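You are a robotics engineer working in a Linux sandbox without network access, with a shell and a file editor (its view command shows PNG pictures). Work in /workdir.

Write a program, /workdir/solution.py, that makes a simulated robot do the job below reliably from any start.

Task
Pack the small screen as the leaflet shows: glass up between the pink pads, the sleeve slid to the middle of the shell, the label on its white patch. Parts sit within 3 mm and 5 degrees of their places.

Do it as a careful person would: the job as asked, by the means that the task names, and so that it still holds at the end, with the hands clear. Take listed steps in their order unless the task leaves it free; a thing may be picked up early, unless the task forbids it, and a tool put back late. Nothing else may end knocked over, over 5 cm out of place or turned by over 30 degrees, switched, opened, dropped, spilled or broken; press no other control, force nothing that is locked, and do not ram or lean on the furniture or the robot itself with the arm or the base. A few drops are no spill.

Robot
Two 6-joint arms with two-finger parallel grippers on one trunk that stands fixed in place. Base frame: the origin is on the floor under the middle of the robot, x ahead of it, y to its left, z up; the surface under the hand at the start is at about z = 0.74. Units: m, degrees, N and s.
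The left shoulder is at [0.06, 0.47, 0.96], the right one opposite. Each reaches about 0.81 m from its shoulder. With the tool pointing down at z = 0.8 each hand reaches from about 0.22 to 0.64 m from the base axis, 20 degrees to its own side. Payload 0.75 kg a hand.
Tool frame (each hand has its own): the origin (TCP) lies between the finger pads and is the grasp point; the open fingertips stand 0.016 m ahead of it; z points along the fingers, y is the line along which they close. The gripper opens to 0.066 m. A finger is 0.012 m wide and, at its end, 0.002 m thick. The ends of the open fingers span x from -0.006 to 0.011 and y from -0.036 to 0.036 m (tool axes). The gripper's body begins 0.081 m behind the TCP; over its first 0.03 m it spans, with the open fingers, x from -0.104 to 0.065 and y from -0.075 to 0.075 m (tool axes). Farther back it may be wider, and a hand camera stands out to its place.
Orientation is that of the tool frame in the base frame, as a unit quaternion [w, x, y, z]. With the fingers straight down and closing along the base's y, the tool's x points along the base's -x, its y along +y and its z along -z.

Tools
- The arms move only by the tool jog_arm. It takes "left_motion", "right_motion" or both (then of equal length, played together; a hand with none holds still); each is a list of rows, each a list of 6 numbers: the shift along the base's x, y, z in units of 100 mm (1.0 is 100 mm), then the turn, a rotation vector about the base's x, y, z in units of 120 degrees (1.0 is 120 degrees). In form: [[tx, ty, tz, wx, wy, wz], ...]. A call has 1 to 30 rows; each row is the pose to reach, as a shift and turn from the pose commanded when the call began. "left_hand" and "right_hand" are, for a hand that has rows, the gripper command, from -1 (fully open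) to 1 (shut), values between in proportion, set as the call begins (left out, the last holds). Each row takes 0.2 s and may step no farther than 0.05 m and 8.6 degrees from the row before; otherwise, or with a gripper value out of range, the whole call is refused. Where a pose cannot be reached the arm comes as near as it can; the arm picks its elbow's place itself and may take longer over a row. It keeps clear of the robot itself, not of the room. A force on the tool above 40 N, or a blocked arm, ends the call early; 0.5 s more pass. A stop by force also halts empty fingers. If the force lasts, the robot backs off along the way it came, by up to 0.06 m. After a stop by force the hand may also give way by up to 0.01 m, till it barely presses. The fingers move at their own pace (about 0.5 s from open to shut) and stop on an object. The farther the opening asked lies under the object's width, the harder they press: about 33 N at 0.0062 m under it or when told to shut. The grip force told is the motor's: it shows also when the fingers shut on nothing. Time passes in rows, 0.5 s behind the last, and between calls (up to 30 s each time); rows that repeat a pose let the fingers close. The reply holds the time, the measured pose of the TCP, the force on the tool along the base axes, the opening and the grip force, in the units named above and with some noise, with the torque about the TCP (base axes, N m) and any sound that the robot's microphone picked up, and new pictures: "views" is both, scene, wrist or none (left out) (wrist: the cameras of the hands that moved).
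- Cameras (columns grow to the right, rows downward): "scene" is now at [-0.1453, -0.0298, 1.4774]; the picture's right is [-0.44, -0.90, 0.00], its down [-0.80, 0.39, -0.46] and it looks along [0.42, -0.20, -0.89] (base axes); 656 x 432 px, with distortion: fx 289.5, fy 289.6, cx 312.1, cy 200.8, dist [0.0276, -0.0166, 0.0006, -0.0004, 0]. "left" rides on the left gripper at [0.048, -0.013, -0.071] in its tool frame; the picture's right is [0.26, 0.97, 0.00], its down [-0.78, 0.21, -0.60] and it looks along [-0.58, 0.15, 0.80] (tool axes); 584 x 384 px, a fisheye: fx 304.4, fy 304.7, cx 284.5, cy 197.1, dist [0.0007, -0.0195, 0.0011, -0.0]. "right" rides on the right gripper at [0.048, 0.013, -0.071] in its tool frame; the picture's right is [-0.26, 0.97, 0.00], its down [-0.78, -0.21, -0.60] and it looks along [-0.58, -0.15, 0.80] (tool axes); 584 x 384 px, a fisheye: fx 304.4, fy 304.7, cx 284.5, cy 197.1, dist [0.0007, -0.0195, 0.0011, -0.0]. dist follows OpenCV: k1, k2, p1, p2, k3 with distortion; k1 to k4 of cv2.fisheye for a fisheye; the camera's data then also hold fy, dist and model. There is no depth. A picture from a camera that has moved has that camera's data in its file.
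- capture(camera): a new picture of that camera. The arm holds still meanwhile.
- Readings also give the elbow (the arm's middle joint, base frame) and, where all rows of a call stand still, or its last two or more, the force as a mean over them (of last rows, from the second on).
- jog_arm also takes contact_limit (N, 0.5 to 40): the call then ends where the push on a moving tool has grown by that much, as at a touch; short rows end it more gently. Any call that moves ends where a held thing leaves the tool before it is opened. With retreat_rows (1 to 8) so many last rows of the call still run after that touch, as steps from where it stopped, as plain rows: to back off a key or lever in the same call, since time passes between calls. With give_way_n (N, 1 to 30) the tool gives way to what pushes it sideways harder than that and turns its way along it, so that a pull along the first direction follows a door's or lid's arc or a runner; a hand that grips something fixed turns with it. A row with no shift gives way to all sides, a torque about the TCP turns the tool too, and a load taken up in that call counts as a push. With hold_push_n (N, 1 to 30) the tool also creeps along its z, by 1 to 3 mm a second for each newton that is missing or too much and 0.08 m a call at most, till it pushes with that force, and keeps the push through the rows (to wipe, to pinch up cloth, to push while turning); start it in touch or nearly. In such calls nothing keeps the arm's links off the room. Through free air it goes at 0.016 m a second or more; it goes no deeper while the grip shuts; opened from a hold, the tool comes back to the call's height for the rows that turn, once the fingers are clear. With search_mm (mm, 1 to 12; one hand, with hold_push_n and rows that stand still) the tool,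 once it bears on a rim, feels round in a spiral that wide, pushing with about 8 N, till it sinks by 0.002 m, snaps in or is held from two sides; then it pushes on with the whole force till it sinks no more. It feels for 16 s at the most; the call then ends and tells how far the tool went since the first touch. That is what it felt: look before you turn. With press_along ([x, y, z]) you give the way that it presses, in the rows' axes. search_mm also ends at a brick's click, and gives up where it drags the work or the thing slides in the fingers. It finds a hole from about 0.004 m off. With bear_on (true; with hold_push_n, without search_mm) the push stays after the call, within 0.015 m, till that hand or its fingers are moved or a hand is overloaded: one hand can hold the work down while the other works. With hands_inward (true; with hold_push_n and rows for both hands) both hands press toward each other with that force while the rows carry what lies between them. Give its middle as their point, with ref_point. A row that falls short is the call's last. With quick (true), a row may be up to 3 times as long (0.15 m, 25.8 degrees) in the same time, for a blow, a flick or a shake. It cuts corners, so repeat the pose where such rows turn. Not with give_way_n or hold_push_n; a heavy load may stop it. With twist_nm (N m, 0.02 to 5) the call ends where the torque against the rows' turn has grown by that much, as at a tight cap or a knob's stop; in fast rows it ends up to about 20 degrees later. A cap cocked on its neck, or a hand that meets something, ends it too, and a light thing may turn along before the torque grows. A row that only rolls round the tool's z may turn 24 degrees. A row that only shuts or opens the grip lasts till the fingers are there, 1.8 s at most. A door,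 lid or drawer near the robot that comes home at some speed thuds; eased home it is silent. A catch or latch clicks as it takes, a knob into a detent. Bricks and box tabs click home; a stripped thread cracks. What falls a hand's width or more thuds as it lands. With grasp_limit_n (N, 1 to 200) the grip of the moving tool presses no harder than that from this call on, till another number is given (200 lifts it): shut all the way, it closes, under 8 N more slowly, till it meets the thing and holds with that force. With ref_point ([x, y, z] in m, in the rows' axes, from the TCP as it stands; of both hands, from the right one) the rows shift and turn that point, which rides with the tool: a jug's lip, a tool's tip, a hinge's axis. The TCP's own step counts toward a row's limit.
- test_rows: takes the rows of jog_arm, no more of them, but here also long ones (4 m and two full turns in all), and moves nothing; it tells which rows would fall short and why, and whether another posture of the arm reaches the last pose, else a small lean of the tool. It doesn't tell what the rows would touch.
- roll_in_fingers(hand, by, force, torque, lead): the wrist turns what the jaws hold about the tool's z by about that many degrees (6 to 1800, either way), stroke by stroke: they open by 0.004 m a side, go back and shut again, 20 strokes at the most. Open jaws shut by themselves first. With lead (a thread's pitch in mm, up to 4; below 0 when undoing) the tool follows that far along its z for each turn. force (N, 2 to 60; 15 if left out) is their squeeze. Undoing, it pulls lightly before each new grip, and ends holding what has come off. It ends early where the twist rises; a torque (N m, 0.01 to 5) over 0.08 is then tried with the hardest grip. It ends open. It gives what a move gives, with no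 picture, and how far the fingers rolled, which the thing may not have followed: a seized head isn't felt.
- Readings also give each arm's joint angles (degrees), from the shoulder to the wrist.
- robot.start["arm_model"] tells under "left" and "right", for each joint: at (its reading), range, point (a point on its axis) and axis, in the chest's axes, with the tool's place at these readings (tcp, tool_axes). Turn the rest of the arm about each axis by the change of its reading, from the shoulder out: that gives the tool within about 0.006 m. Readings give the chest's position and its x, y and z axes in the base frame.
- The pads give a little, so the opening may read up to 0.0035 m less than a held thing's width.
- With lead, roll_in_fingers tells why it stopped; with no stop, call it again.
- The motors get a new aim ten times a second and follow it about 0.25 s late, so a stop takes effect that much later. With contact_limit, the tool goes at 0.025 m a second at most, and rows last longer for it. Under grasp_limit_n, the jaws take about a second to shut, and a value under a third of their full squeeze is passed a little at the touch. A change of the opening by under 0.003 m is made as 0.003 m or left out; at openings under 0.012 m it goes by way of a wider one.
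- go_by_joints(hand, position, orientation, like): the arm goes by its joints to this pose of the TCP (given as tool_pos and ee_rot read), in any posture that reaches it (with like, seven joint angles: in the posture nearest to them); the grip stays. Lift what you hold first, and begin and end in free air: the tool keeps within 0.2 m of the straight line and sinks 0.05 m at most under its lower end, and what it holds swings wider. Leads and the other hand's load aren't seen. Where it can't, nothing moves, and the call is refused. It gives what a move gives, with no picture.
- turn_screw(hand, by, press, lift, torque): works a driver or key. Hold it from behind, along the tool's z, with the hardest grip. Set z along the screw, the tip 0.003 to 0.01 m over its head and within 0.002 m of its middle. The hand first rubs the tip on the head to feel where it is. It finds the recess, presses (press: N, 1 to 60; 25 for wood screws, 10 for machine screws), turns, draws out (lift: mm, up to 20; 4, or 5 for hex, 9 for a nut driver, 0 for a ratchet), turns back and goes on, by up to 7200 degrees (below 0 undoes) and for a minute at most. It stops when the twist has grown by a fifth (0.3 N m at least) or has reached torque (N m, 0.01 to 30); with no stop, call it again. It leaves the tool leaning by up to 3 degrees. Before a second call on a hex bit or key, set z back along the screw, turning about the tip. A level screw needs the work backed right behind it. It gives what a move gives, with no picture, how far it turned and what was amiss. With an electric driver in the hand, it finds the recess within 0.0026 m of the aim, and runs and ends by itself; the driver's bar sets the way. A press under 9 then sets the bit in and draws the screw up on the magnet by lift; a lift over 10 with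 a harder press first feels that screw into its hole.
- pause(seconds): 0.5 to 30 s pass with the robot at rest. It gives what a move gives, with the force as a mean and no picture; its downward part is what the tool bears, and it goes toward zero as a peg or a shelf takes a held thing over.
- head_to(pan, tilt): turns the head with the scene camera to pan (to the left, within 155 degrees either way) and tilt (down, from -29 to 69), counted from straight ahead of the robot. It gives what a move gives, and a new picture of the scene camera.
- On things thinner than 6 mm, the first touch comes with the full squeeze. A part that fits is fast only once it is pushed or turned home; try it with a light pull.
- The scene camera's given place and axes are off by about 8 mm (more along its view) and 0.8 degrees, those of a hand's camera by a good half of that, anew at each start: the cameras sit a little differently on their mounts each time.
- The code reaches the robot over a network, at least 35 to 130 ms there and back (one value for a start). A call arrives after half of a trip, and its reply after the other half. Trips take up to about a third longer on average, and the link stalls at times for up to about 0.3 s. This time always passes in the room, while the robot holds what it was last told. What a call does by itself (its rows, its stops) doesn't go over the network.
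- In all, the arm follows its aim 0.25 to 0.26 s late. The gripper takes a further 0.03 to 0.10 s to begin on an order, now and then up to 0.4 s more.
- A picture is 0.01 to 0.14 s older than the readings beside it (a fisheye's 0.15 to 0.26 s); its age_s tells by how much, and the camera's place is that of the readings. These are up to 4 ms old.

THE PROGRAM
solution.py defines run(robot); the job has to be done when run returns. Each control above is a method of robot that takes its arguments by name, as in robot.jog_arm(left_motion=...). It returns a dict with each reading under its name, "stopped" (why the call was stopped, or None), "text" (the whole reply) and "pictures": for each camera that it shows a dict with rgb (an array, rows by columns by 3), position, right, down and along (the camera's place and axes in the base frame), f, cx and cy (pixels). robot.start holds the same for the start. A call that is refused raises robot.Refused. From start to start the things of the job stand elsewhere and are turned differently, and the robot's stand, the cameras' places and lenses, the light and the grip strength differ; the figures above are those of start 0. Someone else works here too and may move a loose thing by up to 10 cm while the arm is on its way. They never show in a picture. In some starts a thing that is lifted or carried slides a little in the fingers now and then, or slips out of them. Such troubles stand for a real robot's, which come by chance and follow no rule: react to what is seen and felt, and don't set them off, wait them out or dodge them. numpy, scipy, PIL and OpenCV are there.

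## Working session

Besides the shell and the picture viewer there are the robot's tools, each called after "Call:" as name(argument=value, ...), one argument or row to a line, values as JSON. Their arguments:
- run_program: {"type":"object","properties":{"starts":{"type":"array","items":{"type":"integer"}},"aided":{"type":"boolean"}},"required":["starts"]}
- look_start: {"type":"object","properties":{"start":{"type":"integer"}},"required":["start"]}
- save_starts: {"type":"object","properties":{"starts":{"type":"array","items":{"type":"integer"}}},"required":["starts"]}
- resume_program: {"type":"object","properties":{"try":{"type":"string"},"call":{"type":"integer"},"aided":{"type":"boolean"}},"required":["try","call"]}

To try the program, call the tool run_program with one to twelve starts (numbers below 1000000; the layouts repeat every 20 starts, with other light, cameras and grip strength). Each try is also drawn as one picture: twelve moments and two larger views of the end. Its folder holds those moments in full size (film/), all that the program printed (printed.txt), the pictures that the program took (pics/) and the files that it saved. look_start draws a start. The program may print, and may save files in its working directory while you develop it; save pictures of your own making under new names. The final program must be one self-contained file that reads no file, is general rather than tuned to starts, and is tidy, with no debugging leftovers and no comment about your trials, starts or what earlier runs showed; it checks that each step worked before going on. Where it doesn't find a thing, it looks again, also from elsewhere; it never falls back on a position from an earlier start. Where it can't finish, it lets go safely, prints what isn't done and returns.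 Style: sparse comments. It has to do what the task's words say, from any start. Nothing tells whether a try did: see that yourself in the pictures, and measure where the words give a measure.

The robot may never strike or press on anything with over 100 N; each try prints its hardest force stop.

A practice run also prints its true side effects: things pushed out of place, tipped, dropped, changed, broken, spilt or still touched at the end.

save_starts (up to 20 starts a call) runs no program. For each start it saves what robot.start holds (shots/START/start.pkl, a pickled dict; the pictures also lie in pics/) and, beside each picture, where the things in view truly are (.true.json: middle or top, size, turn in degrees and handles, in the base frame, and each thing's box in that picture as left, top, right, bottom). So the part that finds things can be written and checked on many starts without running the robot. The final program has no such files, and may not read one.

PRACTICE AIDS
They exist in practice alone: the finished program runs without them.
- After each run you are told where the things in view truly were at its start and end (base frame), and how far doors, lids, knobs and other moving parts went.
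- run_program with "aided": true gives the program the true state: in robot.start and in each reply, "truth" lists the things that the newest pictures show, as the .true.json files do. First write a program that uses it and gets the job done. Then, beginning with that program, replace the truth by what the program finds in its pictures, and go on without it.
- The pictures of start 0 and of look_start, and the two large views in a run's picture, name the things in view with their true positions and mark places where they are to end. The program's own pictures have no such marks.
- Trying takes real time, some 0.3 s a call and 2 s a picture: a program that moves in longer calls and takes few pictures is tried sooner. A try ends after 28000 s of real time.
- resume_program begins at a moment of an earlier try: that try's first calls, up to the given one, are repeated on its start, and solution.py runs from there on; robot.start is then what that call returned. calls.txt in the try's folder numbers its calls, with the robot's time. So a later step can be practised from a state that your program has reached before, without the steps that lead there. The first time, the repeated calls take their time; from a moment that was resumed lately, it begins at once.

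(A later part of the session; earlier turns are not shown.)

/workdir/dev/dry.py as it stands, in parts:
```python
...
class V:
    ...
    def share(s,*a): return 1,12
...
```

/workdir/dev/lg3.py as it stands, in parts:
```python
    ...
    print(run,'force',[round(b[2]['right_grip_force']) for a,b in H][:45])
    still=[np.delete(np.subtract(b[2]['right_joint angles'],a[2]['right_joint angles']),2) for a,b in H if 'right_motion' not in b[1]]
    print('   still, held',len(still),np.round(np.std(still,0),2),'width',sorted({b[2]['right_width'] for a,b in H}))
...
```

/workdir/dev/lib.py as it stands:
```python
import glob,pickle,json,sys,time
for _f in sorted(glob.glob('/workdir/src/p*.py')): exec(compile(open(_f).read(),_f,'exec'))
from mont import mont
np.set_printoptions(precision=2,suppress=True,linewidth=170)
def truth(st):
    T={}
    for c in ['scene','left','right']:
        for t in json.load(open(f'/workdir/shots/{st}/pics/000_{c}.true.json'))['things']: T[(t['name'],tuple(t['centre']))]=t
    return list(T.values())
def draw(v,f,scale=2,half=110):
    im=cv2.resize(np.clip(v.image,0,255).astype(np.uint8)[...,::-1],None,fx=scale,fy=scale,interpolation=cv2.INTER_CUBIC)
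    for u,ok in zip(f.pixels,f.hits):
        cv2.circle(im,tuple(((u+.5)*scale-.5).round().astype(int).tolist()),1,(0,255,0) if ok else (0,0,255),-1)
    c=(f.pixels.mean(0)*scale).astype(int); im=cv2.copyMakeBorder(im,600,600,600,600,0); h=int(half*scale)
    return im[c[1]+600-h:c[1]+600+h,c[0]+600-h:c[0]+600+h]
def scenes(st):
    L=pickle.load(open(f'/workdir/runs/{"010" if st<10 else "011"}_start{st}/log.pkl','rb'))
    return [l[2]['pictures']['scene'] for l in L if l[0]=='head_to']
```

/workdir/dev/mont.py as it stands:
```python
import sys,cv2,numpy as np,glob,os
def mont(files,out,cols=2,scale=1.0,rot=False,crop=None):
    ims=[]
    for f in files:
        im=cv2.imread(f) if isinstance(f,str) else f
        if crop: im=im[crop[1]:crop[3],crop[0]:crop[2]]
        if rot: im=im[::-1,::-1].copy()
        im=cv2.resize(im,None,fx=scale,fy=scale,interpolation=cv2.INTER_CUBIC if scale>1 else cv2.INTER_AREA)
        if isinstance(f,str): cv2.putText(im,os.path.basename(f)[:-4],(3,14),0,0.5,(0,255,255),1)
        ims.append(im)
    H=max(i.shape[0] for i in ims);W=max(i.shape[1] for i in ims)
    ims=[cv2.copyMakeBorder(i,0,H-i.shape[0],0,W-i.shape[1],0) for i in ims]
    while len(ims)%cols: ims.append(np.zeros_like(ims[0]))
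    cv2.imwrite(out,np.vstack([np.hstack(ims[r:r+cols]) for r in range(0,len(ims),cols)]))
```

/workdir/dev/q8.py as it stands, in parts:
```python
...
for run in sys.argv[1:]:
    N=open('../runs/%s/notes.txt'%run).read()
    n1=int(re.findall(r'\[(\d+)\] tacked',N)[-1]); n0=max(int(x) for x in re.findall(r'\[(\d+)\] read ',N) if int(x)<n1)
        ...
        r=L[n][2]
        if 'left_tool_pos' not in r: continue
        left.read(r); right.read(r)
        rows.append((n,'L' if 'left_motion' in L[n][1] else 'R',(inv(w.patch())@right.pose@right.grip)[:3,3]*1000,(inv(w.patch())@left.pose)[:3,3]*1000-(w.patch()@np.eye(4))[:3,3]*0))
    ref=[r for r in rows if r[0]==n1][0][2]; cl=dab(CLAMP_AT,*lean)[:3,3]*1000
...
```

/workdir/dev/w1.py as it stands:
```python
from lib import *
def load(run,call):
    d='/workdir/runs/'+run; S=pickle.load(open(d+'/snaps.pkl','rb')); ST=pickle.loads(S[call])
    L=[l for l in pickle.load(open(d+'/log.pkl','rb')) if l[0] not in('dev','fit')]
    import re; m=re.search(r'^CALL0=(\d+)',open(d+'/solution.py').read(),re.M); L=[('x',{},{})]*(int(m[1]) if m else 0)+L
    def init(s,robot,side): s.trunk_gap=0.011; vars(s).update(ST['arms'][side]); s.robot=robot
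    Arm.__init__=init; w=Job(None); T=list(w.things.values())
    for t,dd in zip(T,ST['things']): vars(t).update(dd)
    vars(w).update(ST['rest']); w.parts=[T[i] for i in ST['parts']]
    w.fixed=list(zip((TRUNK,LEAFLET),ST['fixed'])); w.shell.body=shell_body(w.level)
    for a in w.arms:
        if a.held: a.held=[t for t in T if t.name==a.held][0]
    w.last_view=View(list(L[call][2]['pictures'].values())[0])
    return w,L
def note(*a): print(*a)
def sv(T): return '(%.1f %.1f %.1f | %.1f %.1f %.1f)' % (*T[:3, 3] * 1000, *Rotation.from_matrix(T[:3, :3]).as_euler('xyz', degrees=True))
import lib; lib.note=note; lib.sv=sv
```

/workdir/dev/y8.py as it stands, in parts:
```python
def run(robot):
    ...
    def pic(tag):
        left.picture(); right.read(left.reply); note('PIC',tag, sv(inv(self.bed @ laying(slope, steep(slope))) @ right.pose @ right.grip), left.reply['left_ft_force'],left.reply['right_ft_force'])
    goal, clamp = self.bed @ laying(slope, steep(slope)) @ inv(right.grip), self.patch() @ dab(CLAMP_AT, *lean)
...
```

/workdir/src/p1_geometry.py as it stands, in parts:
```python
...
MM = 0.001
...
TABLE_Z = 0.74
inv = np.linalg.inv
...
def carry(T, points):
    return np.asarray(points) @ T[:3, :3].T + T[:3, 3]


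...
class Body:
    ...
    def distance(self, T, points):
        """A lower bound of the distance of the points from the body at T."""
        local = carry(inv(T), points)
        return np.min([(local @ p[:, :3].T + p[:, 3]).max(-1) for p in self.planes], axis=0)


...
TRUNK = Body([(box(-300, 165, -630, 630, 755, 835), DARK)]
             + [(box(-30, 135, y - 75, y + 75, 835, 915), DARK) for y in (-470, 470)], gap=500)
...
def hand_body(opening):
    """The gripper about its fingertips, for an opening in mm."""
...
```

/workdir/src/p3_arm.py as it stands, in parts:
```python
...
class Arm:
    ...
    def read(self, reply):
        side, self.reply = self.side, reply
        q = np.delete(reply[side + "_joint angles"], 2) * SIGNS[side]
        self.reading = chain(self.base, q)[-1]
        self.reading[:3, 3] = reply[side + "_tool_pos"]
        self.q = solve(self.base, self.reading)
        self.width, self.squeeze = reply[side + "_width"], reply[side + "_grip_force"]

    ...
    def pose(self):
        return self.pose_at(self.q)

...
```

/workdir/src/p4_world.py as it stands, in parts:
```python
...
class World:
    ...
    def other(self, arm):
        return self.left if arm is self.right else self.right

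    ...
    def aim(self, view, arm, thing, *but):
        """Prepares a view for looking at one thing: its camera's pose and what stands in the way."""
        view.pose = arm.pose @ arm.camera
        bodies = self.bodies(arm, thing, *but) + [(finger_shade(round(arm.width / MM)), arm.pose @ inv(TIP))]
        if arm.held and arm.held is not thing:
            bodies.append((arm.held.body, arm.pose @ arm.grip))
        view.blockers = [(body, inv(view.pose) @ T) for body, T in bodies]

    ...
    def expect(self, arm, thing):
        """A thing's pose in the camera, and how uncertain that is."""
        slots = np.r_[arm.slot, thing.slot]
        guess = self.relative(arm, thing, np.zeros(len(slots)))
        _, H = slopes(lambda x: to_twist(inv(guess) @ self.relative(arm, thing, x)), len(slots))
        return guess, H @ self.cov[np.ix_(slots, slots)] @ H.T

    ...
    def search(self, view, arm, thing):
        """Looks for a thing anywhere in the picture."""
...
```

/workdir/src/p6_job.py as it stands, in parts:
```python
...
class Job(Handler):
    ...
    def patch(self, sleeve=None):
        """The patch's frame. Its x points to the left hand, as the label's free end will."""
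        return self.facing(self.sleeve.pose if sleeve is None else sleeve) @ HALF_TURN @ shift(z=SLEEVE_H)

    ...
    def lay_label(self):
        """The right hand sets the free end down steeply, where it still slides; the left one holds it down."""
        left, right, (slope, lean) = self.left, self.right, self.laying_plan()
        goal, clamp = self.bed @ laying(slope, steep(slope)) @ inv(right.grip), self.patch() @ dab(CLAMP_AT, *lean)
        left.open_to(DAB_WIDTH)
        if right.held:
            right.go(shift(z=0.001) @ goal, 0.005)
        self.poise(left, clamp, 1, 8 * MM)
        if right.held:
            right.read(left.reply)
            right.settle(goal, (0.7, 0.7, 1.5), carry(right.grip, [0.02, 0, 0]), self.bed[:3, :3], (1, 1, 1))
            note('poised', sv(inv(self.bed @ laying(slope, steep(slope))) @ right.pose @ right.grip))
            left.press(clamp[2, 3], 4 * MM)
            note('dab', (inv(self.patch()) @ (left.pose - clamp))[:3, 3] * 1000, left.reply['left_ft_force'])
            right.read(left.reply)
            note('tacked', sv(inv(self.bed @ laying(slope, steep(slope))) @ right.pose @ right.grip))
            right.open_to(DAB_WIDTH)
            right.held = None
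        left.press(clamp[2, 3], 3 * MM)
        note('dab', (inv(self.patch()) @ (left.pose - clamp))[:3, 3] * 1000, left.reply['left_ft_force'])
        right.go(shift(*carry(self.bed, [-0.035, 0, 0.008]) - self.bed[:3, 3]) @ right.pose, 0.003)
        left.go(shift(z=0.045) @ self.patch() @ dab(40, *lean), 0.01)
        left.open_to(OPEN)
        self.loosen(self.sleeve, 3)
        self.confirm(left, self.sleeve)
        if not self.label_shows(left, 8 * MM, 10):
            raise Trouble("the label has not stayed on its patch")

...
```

View /workdir/runs/075_start61/tiles.png

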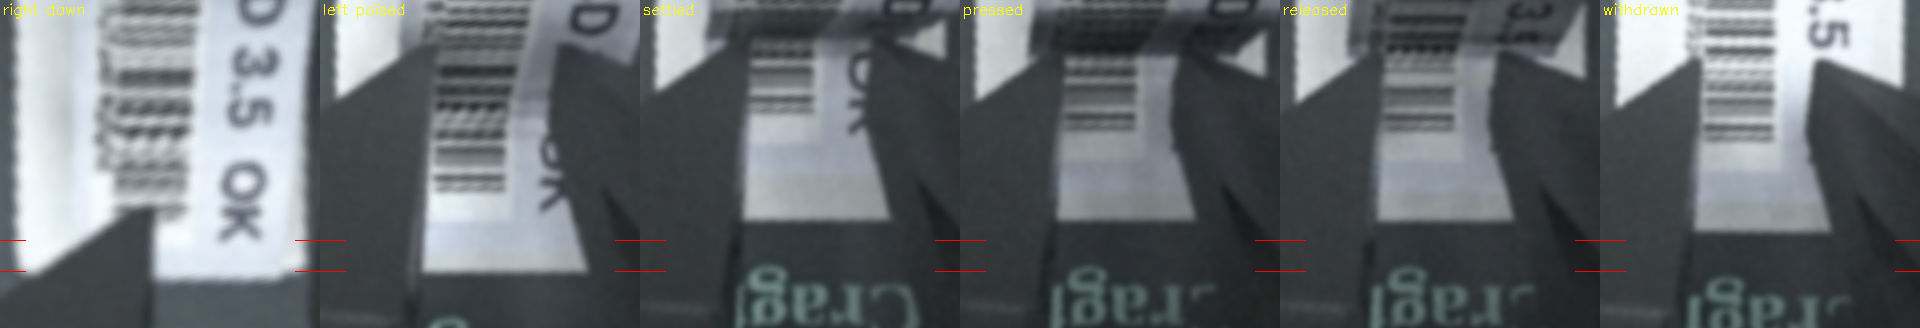

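```bash
cd /workdir/dev; cat > q9.py <<'E'
from w1 import *
import sys
w,L=load('073_start61',395); left,right=w.left,w.right
L=[l for l in pickle.load(open('../runs/%s/log.pkl'%sys.argv[1],'rb')) if l[0] not in('dev','fit')]
for n,l in enumerate(L):
    r=l[2]
    if 'left_tool_pos' not in r: continue
    left.read(r); right.read(r)
    print(395+n,l[0][:5],'L' if 'left_motion' in l[1] else 'R' if 'right_motion' in l[1] else ' ',sv(inv(w.patch())@right.pose@right.grip),sv(inv(w.patch())@left.pose),r['left_ft_force'],r['right_ft_force'])
E
OMP_NUM_THREADS=1 python q9.py 075_start61; ls ../runs/075_start61/pics ../runs/075_start61/film
```

```text
395 start   (8.3 0.9 39.2 | -0.2 55.2 0.3) (34.4 0.5 49.4 | -179.9 -35.2 179.9) [-1.3, 4.5, 0.4] [1.3, 1.0, -1.2]
396 pause   (8.3 1.0 39.2 | -0.2 55.2 0.3) (34.3 0.5 49.4 | -179.9 -35.2 179.9) [-2.5, 2.8, 1.0] [2.7, 0.6, -1.6]
398 pause   (8.3 0.9 39.3 | -0.3 55.2 0.2) (34.1 0.7 49.5 | -179.9 -35.2 179.8) [-0.5, 3.8, 0.4] [1.4, 1.4, -2.4]
400 jog_a L (8.3 1.0 39.3 | -0.4 55.2 0.1) (33.8 1.9 49.7 | 179.7 -35.3 180.0) [1.0, -1.8, -0.5] [1.0, 0.4, -2.5]
401 jog_a R (0.3 1.5 21.1 | -0.4 50.3 -0.2) (33.8 1.8 50.0 | 179.7 -35.3 179.9) [0.7, -1.5, -0.5] [1.2, -0.2, 2.0]
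402 jog_a R (0.2 1.7 21.0 | -0.4 50.3 -0.2) (33.8 1.8 50.1 | 179.7 -35.3 -179.9) [1.5, -0.5, -1.5] [0.3, 0.6, 2.2]
403 pause   (0.1 1.8 20.9 | -0.4 50.3 -0.2) (33.8 1.7 50.1 | 179.7 -35.3 -179.9) [1.1, -2.1, -0.1] [-0.4, 0.6, 1.9]
405 jog_a L (-0.7 1.9 20.4 | -0.3 50.4 -0.2) (7.3 -1.6 13.5 | -179.7 -35.4 179.7) [-1.5, 5.3, 1.5] [0.9, -0.1, 0.4]
406 jog_a L (-1.1 1.9 20.2 | -0.3 50.5 -0.0) (6.6 -1.6 13.3 | -179.6 -35.4 179.4) [-1.6, 7.2, 2.3] [0.3, -1.0, 0.1]
407 jog_a L (-1.5 1.8 20.1 | -0.3 50.5 -0.1) (5.9 -1.6 13.7 | -179.8 -35.4 179.7) [-0.6, 2.2, 2.1] [0.0, 0.5, 1.0]
408 jog_a L (-1.0 1.7 19.4 | -0.8 50.3 -0.4) (6.9 -1.1 12.3 | -179.7 -35.3 179.5) [0.1, 1.0, 2.9] [0.6, -0.3, 0.2]
409 jog_a L (-1.0 1.8 19.4 | -0.5 50.3 -0.3) (7.1 -0.7 11.7 | 179.9 -35.3 180.0) [0.9, -1.4, 1.3] [-0.2, 1.1, 1.2]
410 pause   (-1.1 1.9 19.4 | -0.5 50.2 -0.2) (7.3 -0.6 11.3 | 179.9 -35.3 180.0) [0.1, -0.6, 1.3] [0.0, 0.4, -0.2]
412 jog_a R (-1.1 1.6 19.0 | -0.3 50.3 -0.1) (7.3 -0.1 10.8 | 179.8 -35.3 -180.0) [0.6, -0.4, 1.6] [-1.1, -0.7, 1.7]
413 jog_a R (-1.2 1.3 19.0 | -0.5 50.3 0.0) (7.4 0.0 10.6 | 179.8 -35.3 -180.0) [0.1, 0.8, 1.8] [-2.4, -2.2, 0.0]
414 jog_a R (-0.9 1.0 19.2 | -0.3 50.3 0.1) (7.5 -0.2 10.3 | 179.9 -35.2 179.9) [-0.3, 0.6, 1.7] [-0.7, -1.7, 0.6]
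415 jog_a R (-0.9 0.8 19.2 | -0.4 50.4 -0.0) (7.6 -0.6 10.4 | -179.9 -35.2 179.8) [0.0, 0.7, 3.1] [-2.0, -2.7, -0.7]
416 jog_a R (-0.9 0.4 19.0 | -0.6 50.4 -0.1) (7.7 -0.7 10.2 | -179.9 -35.2 179.8) [1.0, 1.4, 2.4] [-2.6, -4.0, 0.6]
417 jog_a R (-0.7 0.3 19.1 | -0.7 50.5 -0.1) (7.8 -0.8 10.0 | -179.9 -35.2 179.8) [0.2, 2.6, 3.4] [-2.1, -4.5, -2.1]
418 jog_a R (1.7 -3.8 21.1 | -1.0 49.9 -1.3) (8.3 -1.1 9.9 | -179.9 -35.1 180.0) [0.4, 1.1, 0.7] [-0.3, -1.0, -1.6]
419 jog_a R (-0.3 0.5 20.6 | -0.3 50.2 -0.6) (8.3 -0.7 9.7 | -179.9 -35.1 179.9) [-0.3, 0.0, 1.2] [1.8, -0.2, -1.2]
420 pause   (-0.3 0.7 20.7 | -0.5 50.2 -0.6) (8.4 -0.7 9.5 | -179.9 -35.1 179.9) [0.7, 0.6, 1.2] [2.3, -0.1, -2.3]
422 jog_a L (-0.2 1.0 20.7 | -0.5 50.2 -0.5) (8.1 -0.2 8.9 | 179.9 -35.1 179.9) [-0.3, 1.6, 1.2] [2.1, 0.0, -1.9]
423 jog_a L (0.0 1.0 20.6 | -0.5 50.2 -0.4) (8.6 -0.5 7.1 | 180.0 -35.1 179.9) [-0.8, 0.5, 2.2] [1.9, 0.3, -1.9]
424 jog_a L (0.0 1.0 20.6 | -0.5 50.2 -0.4) (8.6 -0.5 6.5 | 180.0 -35.1 179.9) [-1.0, 0.3, 2.2] [1.5, 0.7, -2.3]
425 jog_a L (0.0 1.1 20.6 | -0.4 50.2 -0.4) (8.9 -0.5 5.5 | 180.0 -35.1 179.9) [-1.0, -0.4, 1.5] [0.4, 0.3, -1.9]
426 jog_a L (-0.1 1.2 20.5 | -0.4 50.4 -0.4) (8.5 -0.4 3.9 | 179.6 -35.2 -179.8) [-2.6, 2.7, 5.6] [1.8, -0.7, -3.1]
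427 pause   (-0.2 1.2 20.5 | -0.5 50.3 -0.5) (8.4 -0.5 3.9 | 179.7 -35.3 -179.8) [-1.9, 3.2, 5.9] [0.9, 0.7, -3.5]
429 jog_a R (0.6 1.4 21.3 | -0.5 50.2 -0.4) (8.4 -0.8 3.3 | 179.7 -35.3 -179.8) [-1.1, 1.3, 5.2] [1.5, 1.2, 0.3]
430 pause   (0.5 1.3 21.3 | -0.5 50.2 -0.5) (8.4 -0.9 3.3 | 179.7 -35.3 -179.8) [-1.7, 1.4, 5.1] [1.3, -0.5, 0.8]
432 jog_a L (0.5 1.3 21.3 | -0.5 50.2 -0.5) (8.2 -1.0 3.3 | 179.5 -35.3 -179.7) [-1.4, 4.1, 7.7] [0.8, -0.1, -0.3]
433 jog_a R (-34.4 2.1 28.5 | -0.9 50.1 -0.6) (7.7 -1.0 3.0 | 179.7 -35.3 -179.8) [-2.2, 4.2, 6.7] [2.0, 2.0, -3.3]
434 pause   (-34.4 2.0 28.6 | -1.0 50.1 -0.7) (7.7 -1.0 3.0 | 179.7 -35.3 -179.8) [-1.3, 3.6, 8.1] [2.2, 1.6, -2.9]
436 jog_a L (-34.7 2.3 28.7 | -0.9 50.1 -0.6) (34.5 1.3 46.4 | -180.0 -35.0 179.5) [1.9, -5.6, -3.2] [0.6, 1.3, -2.0]
437 jog_a L (-34.7 2.3 28.7 | -0.9 50.1 -0.6) (35.0 1.8 46.1 | 179.7 -34.8 179.6) [-0.3, -0.3, 0.0] [1.9, 2.9, -2.0]
438 pause   (-34.8 2.4 28.8 | -0.9 50.2 -0.6) (34.9 1.8 46.3 | 179.7 -34.8 179.6) [0.2, 0.0, -0.3] [0.9, 1.9, -2.5]
../runs/075_start61/film:
00_651s.png
01_651s.png
02_651s.png
03_686s.png
04_686s.png
05_686s.png
06_686s.png
07_686s.png
08_686s.png
09_704s.png
10_704s.png
11_704s.png

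../runs/075_start61/pics:
445_left.json
445_left.png
447_right.json
447_right.png
449_left.json
449_left.png
454_left.json
454_left.png
461_left.json
461_left.png
471_left.json
471_left.png
479_left.json
479_left.png
482_left.json
482_left.png
486_left.json
486_left.png
490_left.json
490_left.png
```

```bash
cd /workdir/runs; ls -d 04[4-9]* 05[0-5]*; for d in 048_start51 052_start51 053_start40 055_start51; do echo "=== $d"; grep -n "CLAMP\|DRAWN\|def steep" -A0 $d/solution.py | cut -c1-200; awk '/def laying\(/,/^def dab/' $d/solution.py | grep -v '^$' | cut -c1-160; done; awk '/def lay_label/,/def smooth/' 048_start51/solution.py | cut -c1-160
```

```text
044_start40
045_start40
046_start51
047_start51
048_start51
049_start51
050_start51
051_start40
052_start51
053_start40
054_start40
055_start51
=== 048_start51
1202:def steep(slope):
def laying(slope, rise):
    """The label's pinched end over the patch, when the free end is in place and the label rises from there."""
    chord = LABEL_FREE * (1 - ((slope - rise) * DEG) ** 2 / 8)
    return shift(LABEL_HALF) @ turn("y", rise) @ shift(-chord) @ turn("y", slope - rise)
def steep(slope):
    """A rise at which the label's free end touches without sticking."""
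    return slope / 3 + 19
def dab(along, lean, flip):
=== 052_start51
1176:TAB, PEELED, CLAMP_AT = shift(-38 * MM, 0, BLOCK_H + 0.6 * MM), shift(0.025, 0, 0.05), 20.5
--
1205:def steep(slope):
--
1530:                    T = patch @ dab(CLAMP_AT, *lean)
--
1662:            self.press_on_patch(left, self.patch() @ dab(CLAMP_AT, *lean), 1)
def laying(slope, rise):
    """The label's pinched end over the patch, when the free end is in place and the label rises from there."""
    chord = LABEL_FREE * (1 - ((slope - rise) * DEG) ** 2 / 8)
    return shift(LABEL_HALF + 0.6 * MM) @ turn("y", rise) @ shift(-chord) @ turn("y", slope - rise)
def steep(slope):
    """A rise at which the label's free end touches without sticking."""
    return slope / 3 + 19
def dab(along, lean, flip):
=== 053_start40
1176:TAB, PEELED, CLAMP_AT = shift(-38 * MM, 0, BLOCK_H + 0.6 * MM), shift(0.025, 0, 0.05), 20.5
--
1205:def steep(slope):
--
1530:                    T = patch @ dab(CLAMP_AT, *lean)
--
1662:            self.press_on_patch(left, self.patch() @ dab(CLAMP_AT, *lean), 1)
def laying(slope, rise):
    """The label's pinched end over the patch, when the free end is in place and the label rises from there."""
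    chord = LABEL_FREE * (1 - ((slope - rise) * DEG) ** 2 / 8)
    return shift(LABEL_HALF + 0.6 * MM) @ turn("y", rise) @ shift(-chord) @ turn("y", slope - rise)
def steep(slope):
    """A rise at which the label's free end touches without sticking."""
    return slope / 3 + 19
def dab(along, lean, flip):
=== 055_start51
1176:TAB, PEELED, CLAMP_AT = shift(-38 * MM, 0, BLOCK_H + 0.6 * MM), shift(0.025, 0, 0.05), 15
--
1205:def steep(slope):
--
1530:                    T = patch @ dab(CLAMP_AT, *lean)
--
1662:            self.press_on_patch(left, self.patch() @ dab(CLAMP_AT, *lean), 1)
def laying(slope, rise):
    """The label's pinched end over the patch, when the free end is in place and the label rises from there."""
    chord = LABEL_FREE * (1 - ((slope - rise) * DEG) ** 2 / 8)
    return shift(LABEL_HALF + 2 * MM) @ turn("y", rise) @ shift(-chord) @ turn("y", slope - rise)
def steep(slope):
    """A rise at which the label's free end touches without sticking."""
    return slope / 3 + 17
def dab(along, lean, flip):
```

```bash
cd /workdir/dev; cat >> q9.py <<'E'
for n in (406,412,417,418,426):
    r=L[n-395][2]; left.read(r); right.read(r)
    a,b=hand_body(13),hand_body(0)
    P=carry(left.pose,np.vstack([a.points,a.corners])); d=b.distance(right.pose,P)
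    Q=carry(right.pose,np.vstack([b.points,b.corners])); e=a.distance(left.pose,Q)
    print(n,'%.1f'%(d.min()*1000),np.round(carry(inv(left.pose),P[d.argmin()])*1000),'%.1f'%(e.min()*1000),np.round(carry(inv(right.pose),Q[e.argmin()])*1000),'table %.1f'%((Q[:,2].min()-TABLE_Z)*1000),'trunk %.1f'%(TRUNK.distance(np.eye(4),Q).min()*1000), np.round(right.q))
E
OMP_NUM_THREADS=1 python q9.py 075_start61 | tail -5; cat dry.py
```

```text
406 5.8 [ 7. -6. -6.] 6.6 [ 6. -2.  0.] table 39.1 trunk 13.5 [ 41.  18. 140. 101.  29. 125.]
412 7.4 [ 7. -7. -6.] 7.8 [ 6. -2.  0.] table 38.0 trunk 12.2 [ 41.  19. 140. 102.  29. 125.]
417 8.1 [  7. -11.  -5.] 8.1 [ 6. -2.  0.] table 38.0 trunk 12.1 [ 41.  19. 140. 101.  29. 125.]
418 8.5 [ 7.  7. -5.] 7.2 [-6. -2.  0.] table 40.0 trunk 12.8 [ 41.  19. 139. 102.  29. 125.]
426 9.9 [ 10.  -7. -17.] 11.0 [-5. -2.  0.] table 39.4 trunk 13.7 [ 42.  18. 140. 102.  29. 125.]
from fake import *
import lib, traceback, multiprocessing as mp
MSG=[]
lib.print=lambda *a:None; lib.note=lambda *a: None; lib.sv=lambda T:''
def sv(T): return '(%.0f %.0f %.0f)' % (*T[:2, 3] * 1000, yaw_of(T))
def setq(s,q,why):
    s.q=np.array(q); T=chain(s.base,s.q)[-1]@TIP; hand=hand_body(round(s.width/MM))
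    g=TRUNK.distance(inv(T),np.vstack([hand.points,hand.corners])).min(); e=np.minimum(s.q-LOWEST,HIGHEST-s.q).min()
    w=s.world; o=w.other(s); fn=[f.name for f in traceback.extract_stack() if f.filename.endswith(('p6_job.py',))][-1:]
    for name,b in [('hand',(hand_body(round(o.width/MM)),o.pose)),('leaf',w.fixed[-1])]+[(t.name,(t.body,t.pose)) for t in w.lying() if not t.thin]:
        if norm((b[1]-s.pose)[:3,3])<0.4 and len(w.fixed)>1:
            hb=np.vstack([hand.points,hand.corners]); d=b[0].distance(b[1],carry(s.pose,hb)).min()
            if d<(-0.003 if name not in('shell','sleeve') else -0.0045) and not (name=='shell' and fn==['push_home']): MSG.append('%s %s %s %.0f'%(s.side[0],fn,name,d*1000))
    if g<0.009 or e<-5: MSG.append('%s %s g%.0f e%.0f'%(s.side[0],[f.name for f in traceback.extract_stack() if f.filename.endswith(('p6_job.py',))][-1:],g*1000,e))
def follow(s,path,**k):
    for q in path[1::3]+path[-1:]: setq(s,q,'')
Arm.follow=follow
Arm.settle=lambda s,goal,*a,**k: setq(s,s.angles_for(goal),'')
Arm.sink=lambda s,d: None; Arm.picture=lambda s:None
def sink_to(s,h): T=s.pose; T[2,3]=h; setq(s,s.angles_for(T),'')
Arm.sink_to=sink_to; Arm.press=lambda s,h,b: sink_to(s,h)
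Arm.shove=lambda s,way: setq(s,s.angles_for(shift(*way)@s.pose),'')
def open_to(s,w,force=200,lower=0): s.width=w if force>20 or force==20 else GRIPS[s.want.kind].width; s.squeeze=5
Arm.open_to=open_to
class V:
    def flatten(s,*a): return 1
    def share(s,*a): return 1,12
class F:
    def __init__(s,view,body,guess,*a): s.T,s.good,s.quality,s.count=guess,True,1,99
lib.Fit=F; lib.slide_search=lambda v,b,T,*a:T
class Dry(Job):
    def calibrate(s,arm): arm.q=arm.angles_for(s.parking(arm))
    def survey(s,*w):
        if s.ready: raise Trouble('survey')
        s.ready=True
    def look(s,arm,*w): s.last_view=V(); return True
    def check_load(s,arm): pass
    def refine(s,arm,t): pass
    def read_label(s,arm,g): return g
    def clasp(s,arm,thing,*a):
        arm.want=thing
        if s.rng.random()<s.pw and not s.moved and thing.look!='x':
            for _ in range(50):
                a_,r=s.rng.uniform(0,6.3),s.rng.uniform(.04,.1); T=shift(r*np.cos(a_),r*np.sin(a_))@thing.pose
                if thing.pose[2,3]<0.745 and T[0,3]>0.21 and s.is_free(T,SHELL_HALF-0.006,thing,side=0.025): thing.pose=T; s.moved=thing.name+sv(T); raise Trouble('worker')
        Job.clasp(s,arm,thing,*a)
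    def let_go(s,arm,by=2):
        t=arm.held; Job.let_go(s,arm,by); t.pose=t.pose@from_twist(np.r_[s.rng.normal(0,0.001,2),0,0,0,s.rng.normal(0,0.01)])
        if t.thin and t.pose[2,3]<0.746: t.pose=flat(*t.pose[:2,3],yaw_of(t.pose))
    def move(s,t,g): s.moves+=1; Job.move(s,t,g)
def one(seed):
    st=seed%20; rng=np.random.default_rng(seed); MSG.clear(); t0=time.time()
    w0=fake_world(st); w=Dry(FakeRobot(st)); w.rng=rng; w.ready=False; w.moved=''; w.pw=0.2*(seed>=20); w.moves=0
    for a in w.arms: a.read=lambda r:None; a.world=w
    w.fixed=w0.fixed
    for n,t in w0.things.items(): w.things[n].pose=t.pose
    if seed>=20:
        G=shift(*rng.uniform(-.02,.02,2))
        for t in w.lying(): t.pose=G@t.pose
        for t in (w.shell,w.sleeve,w.block):
            for _ in range(50):
                T=shift(*rng.uniform(-.03,.03,2))@t.pose@turn('z',rng.uniform(-12,12) if t is w.block else rng.uniform(-180,180))
                if 0.27<T[0,3]<0.5 and w.is_free(T,0.06,t): t.pose=T; break
    lay=' '.join(t.name[:2]+sv(t.pose) for t in (w.rest,w.shell,w.sleeve,w.block)); tr=[]; ok=True
    steps=[w.get_ready]+[lambda i=i:w.load(w.parts[i]) for i in range(3)]+[w.slide,w.bring_label,w.lay_label,w.smooth,lambda:w.slide((2.2,2.2,2.5)),w.inspect]
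    for i,step in enumerate(steps):
        for k in range(4):
            try:
                w.clear_hands(); step(); break
            except Trouble as e:
                if str(e)!='worker': tr.append('%d:%s@%s'%(i,e,[f.name for f in traceback.extract_tb(e.__traceback__) if f.filename.endswith('p6_job.py')][-1:]))
            except Exception as e: tr.append(repr(traceback.format_exc()[-150:]))
        else: ok=False; break
    return '%d %s %.0fs m%d end%s'%(seed,'ok' if ok else 'FAIL',time.time()-t0,w.moves,sv(w.sleeve.pose))+(' '+w.moved+' '+lay+' '+' '.join(dict.fromkeys(tr)) if tr else '')+' '+'; '.join(list(dict.fromkeys(MSG))[:3])
if __name__=='__main__':
    seeds=[int(x) for x in sys.argv[2:]] if sys.argv[1]=='s' else range(int(sys.argv[1]),int(sys.argv[2]))
    with mp.Pool(2) as p:
        for r in p.imap(one,seeds): print(r,flush=True)
```

View /workdir/runs/075_start61/film/04_686s.png

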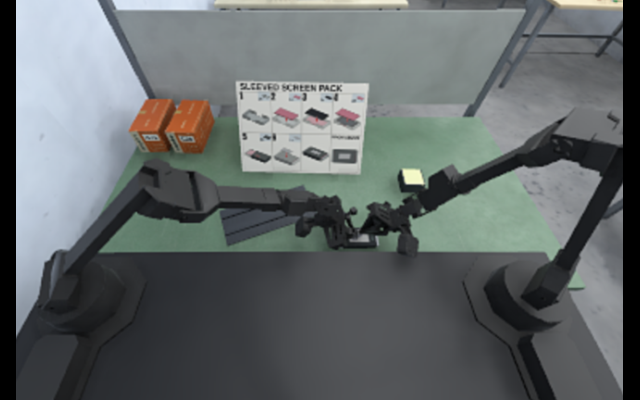

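```bash
cd /workdir/dev; python show.py 073_start79 496 506 520 536 2>&1 | tail -2
```

```text
[496, 506, 520, 543]
```

View /workdir/v/a.png

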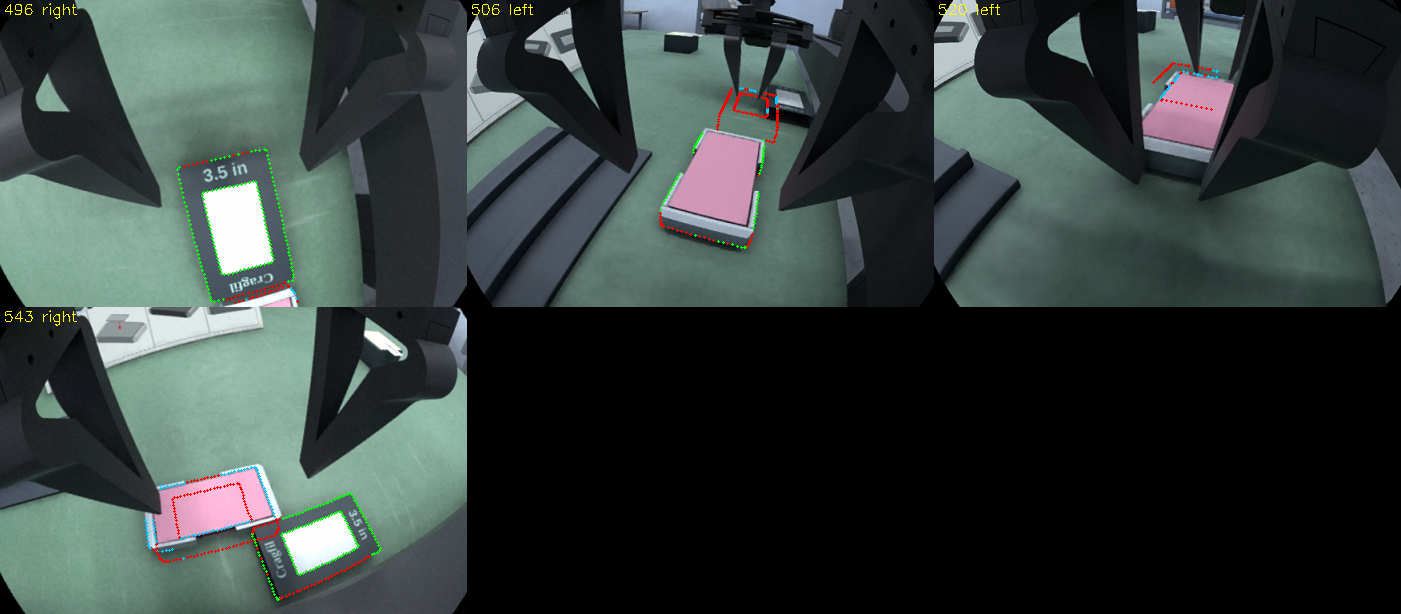

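```bash
cd /workdir/dev; cat > q10.py <<'E'
from w1 import *
import re,glob,os
for d in sorted(glob.glob('../runs/0[5-7]*')):
    if not os.path.exists(d+'/snaps.pkl') or not os.path.exists(d+'/notes.txt'): continue
    N=open(d+'/notes.txt').read(); run=os.path.basename(d)
    for m in re.finditer(r'\[(\d+)\] press \(',N):
        n=int(m[1]); rest=N[m.end():]
        lk=re.search(r'\[(\d+)\] look (\w+) \[.(\w+).\] (\w+)',rest)
        lk2=re.search(r'\[(\d+)\] look (\w+) \[.(\w+).\] (\w+)',rest[lk.end():]) if lk else None
        if not lk: continue
        try: w,L=load(run,int(lk[1]))
        except Exception as e: print(run,'x',repr(e)[:50]); continue
        arm=getattr(w,lk[2]); v=w.last_view; w.aim(v,arm,w.sleeve)
        pts=np.mgrid[-24:25:4,-14:15:4,17:18].reshape(3,-1).T*MM
        print(run,n,lk[2],lk[3],'share %.2f/%d'%v.share('bright',carry(w.expect(arm,w.sleeve)[0],pts)),'z %.1f'%((w.other(arm).pose[2,3]-TABLE_Z)*1000),'later',lk2[4] if lk2 else '')
E
OMP_NUM_THREADS=1 python q10.py 2>&1 | tail -50
```

```text
056_start47 350 left shell share 1.00/104 z 19.9 later ok
056_start47 401 right sleeve share 1.00/104 z 19.6 later ok
056_start48 282 left shell share 1.00/104 z 19.0 later ok
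056_start48 325 right sleeve share 1.00/104 z 19.1 later ok
056_start50 315 left shell share 1.00/104 z 19.5 later ok
056_start50 355 right sleeve share 1.00/43 z 18.6 later ok
056_start53 280 left shell share 1.00/104 z 20.6 later ok
056_start53 320 right sleeve share 1.00/41 z 18.7 later ok
056_start54 423 left shell share 1.00/104 z 19.6 later ok
056_start54 461 right sleeve share 1.00/104 z 20.0 later ok
056_start55 347 left shell share 1.00/104 z 19.3 later ok
068_start57 322 left shell share 1.00/104 z 20.7 later ok
073_start61 302 left shell share 1.00/104 z 19.9 later ok
073_start62 306 left shell share 1.00/104 z 20.0 later ok
073_start62 352 right sleeve share 1.00/44 z 18.2 later ok
073_start63 312 left shell share 1.00/104 z 20.1 later ok
073_start65 287 left shell share 1.00/104 z 19.9 later ok
073_start67 347 left shell share 1.00/104 z 19.7 later ok
073_start68 278 left shell share 1.00/104 z 19.5 later ok
073_start71 499 right shell share 0.00/0 z 18.1 later ok
073_start79 502 left shell share 0.00/104 z 14.5 later MISSING
073_start79 668 right shell share 0.00/0 z 17.4 later ok
```

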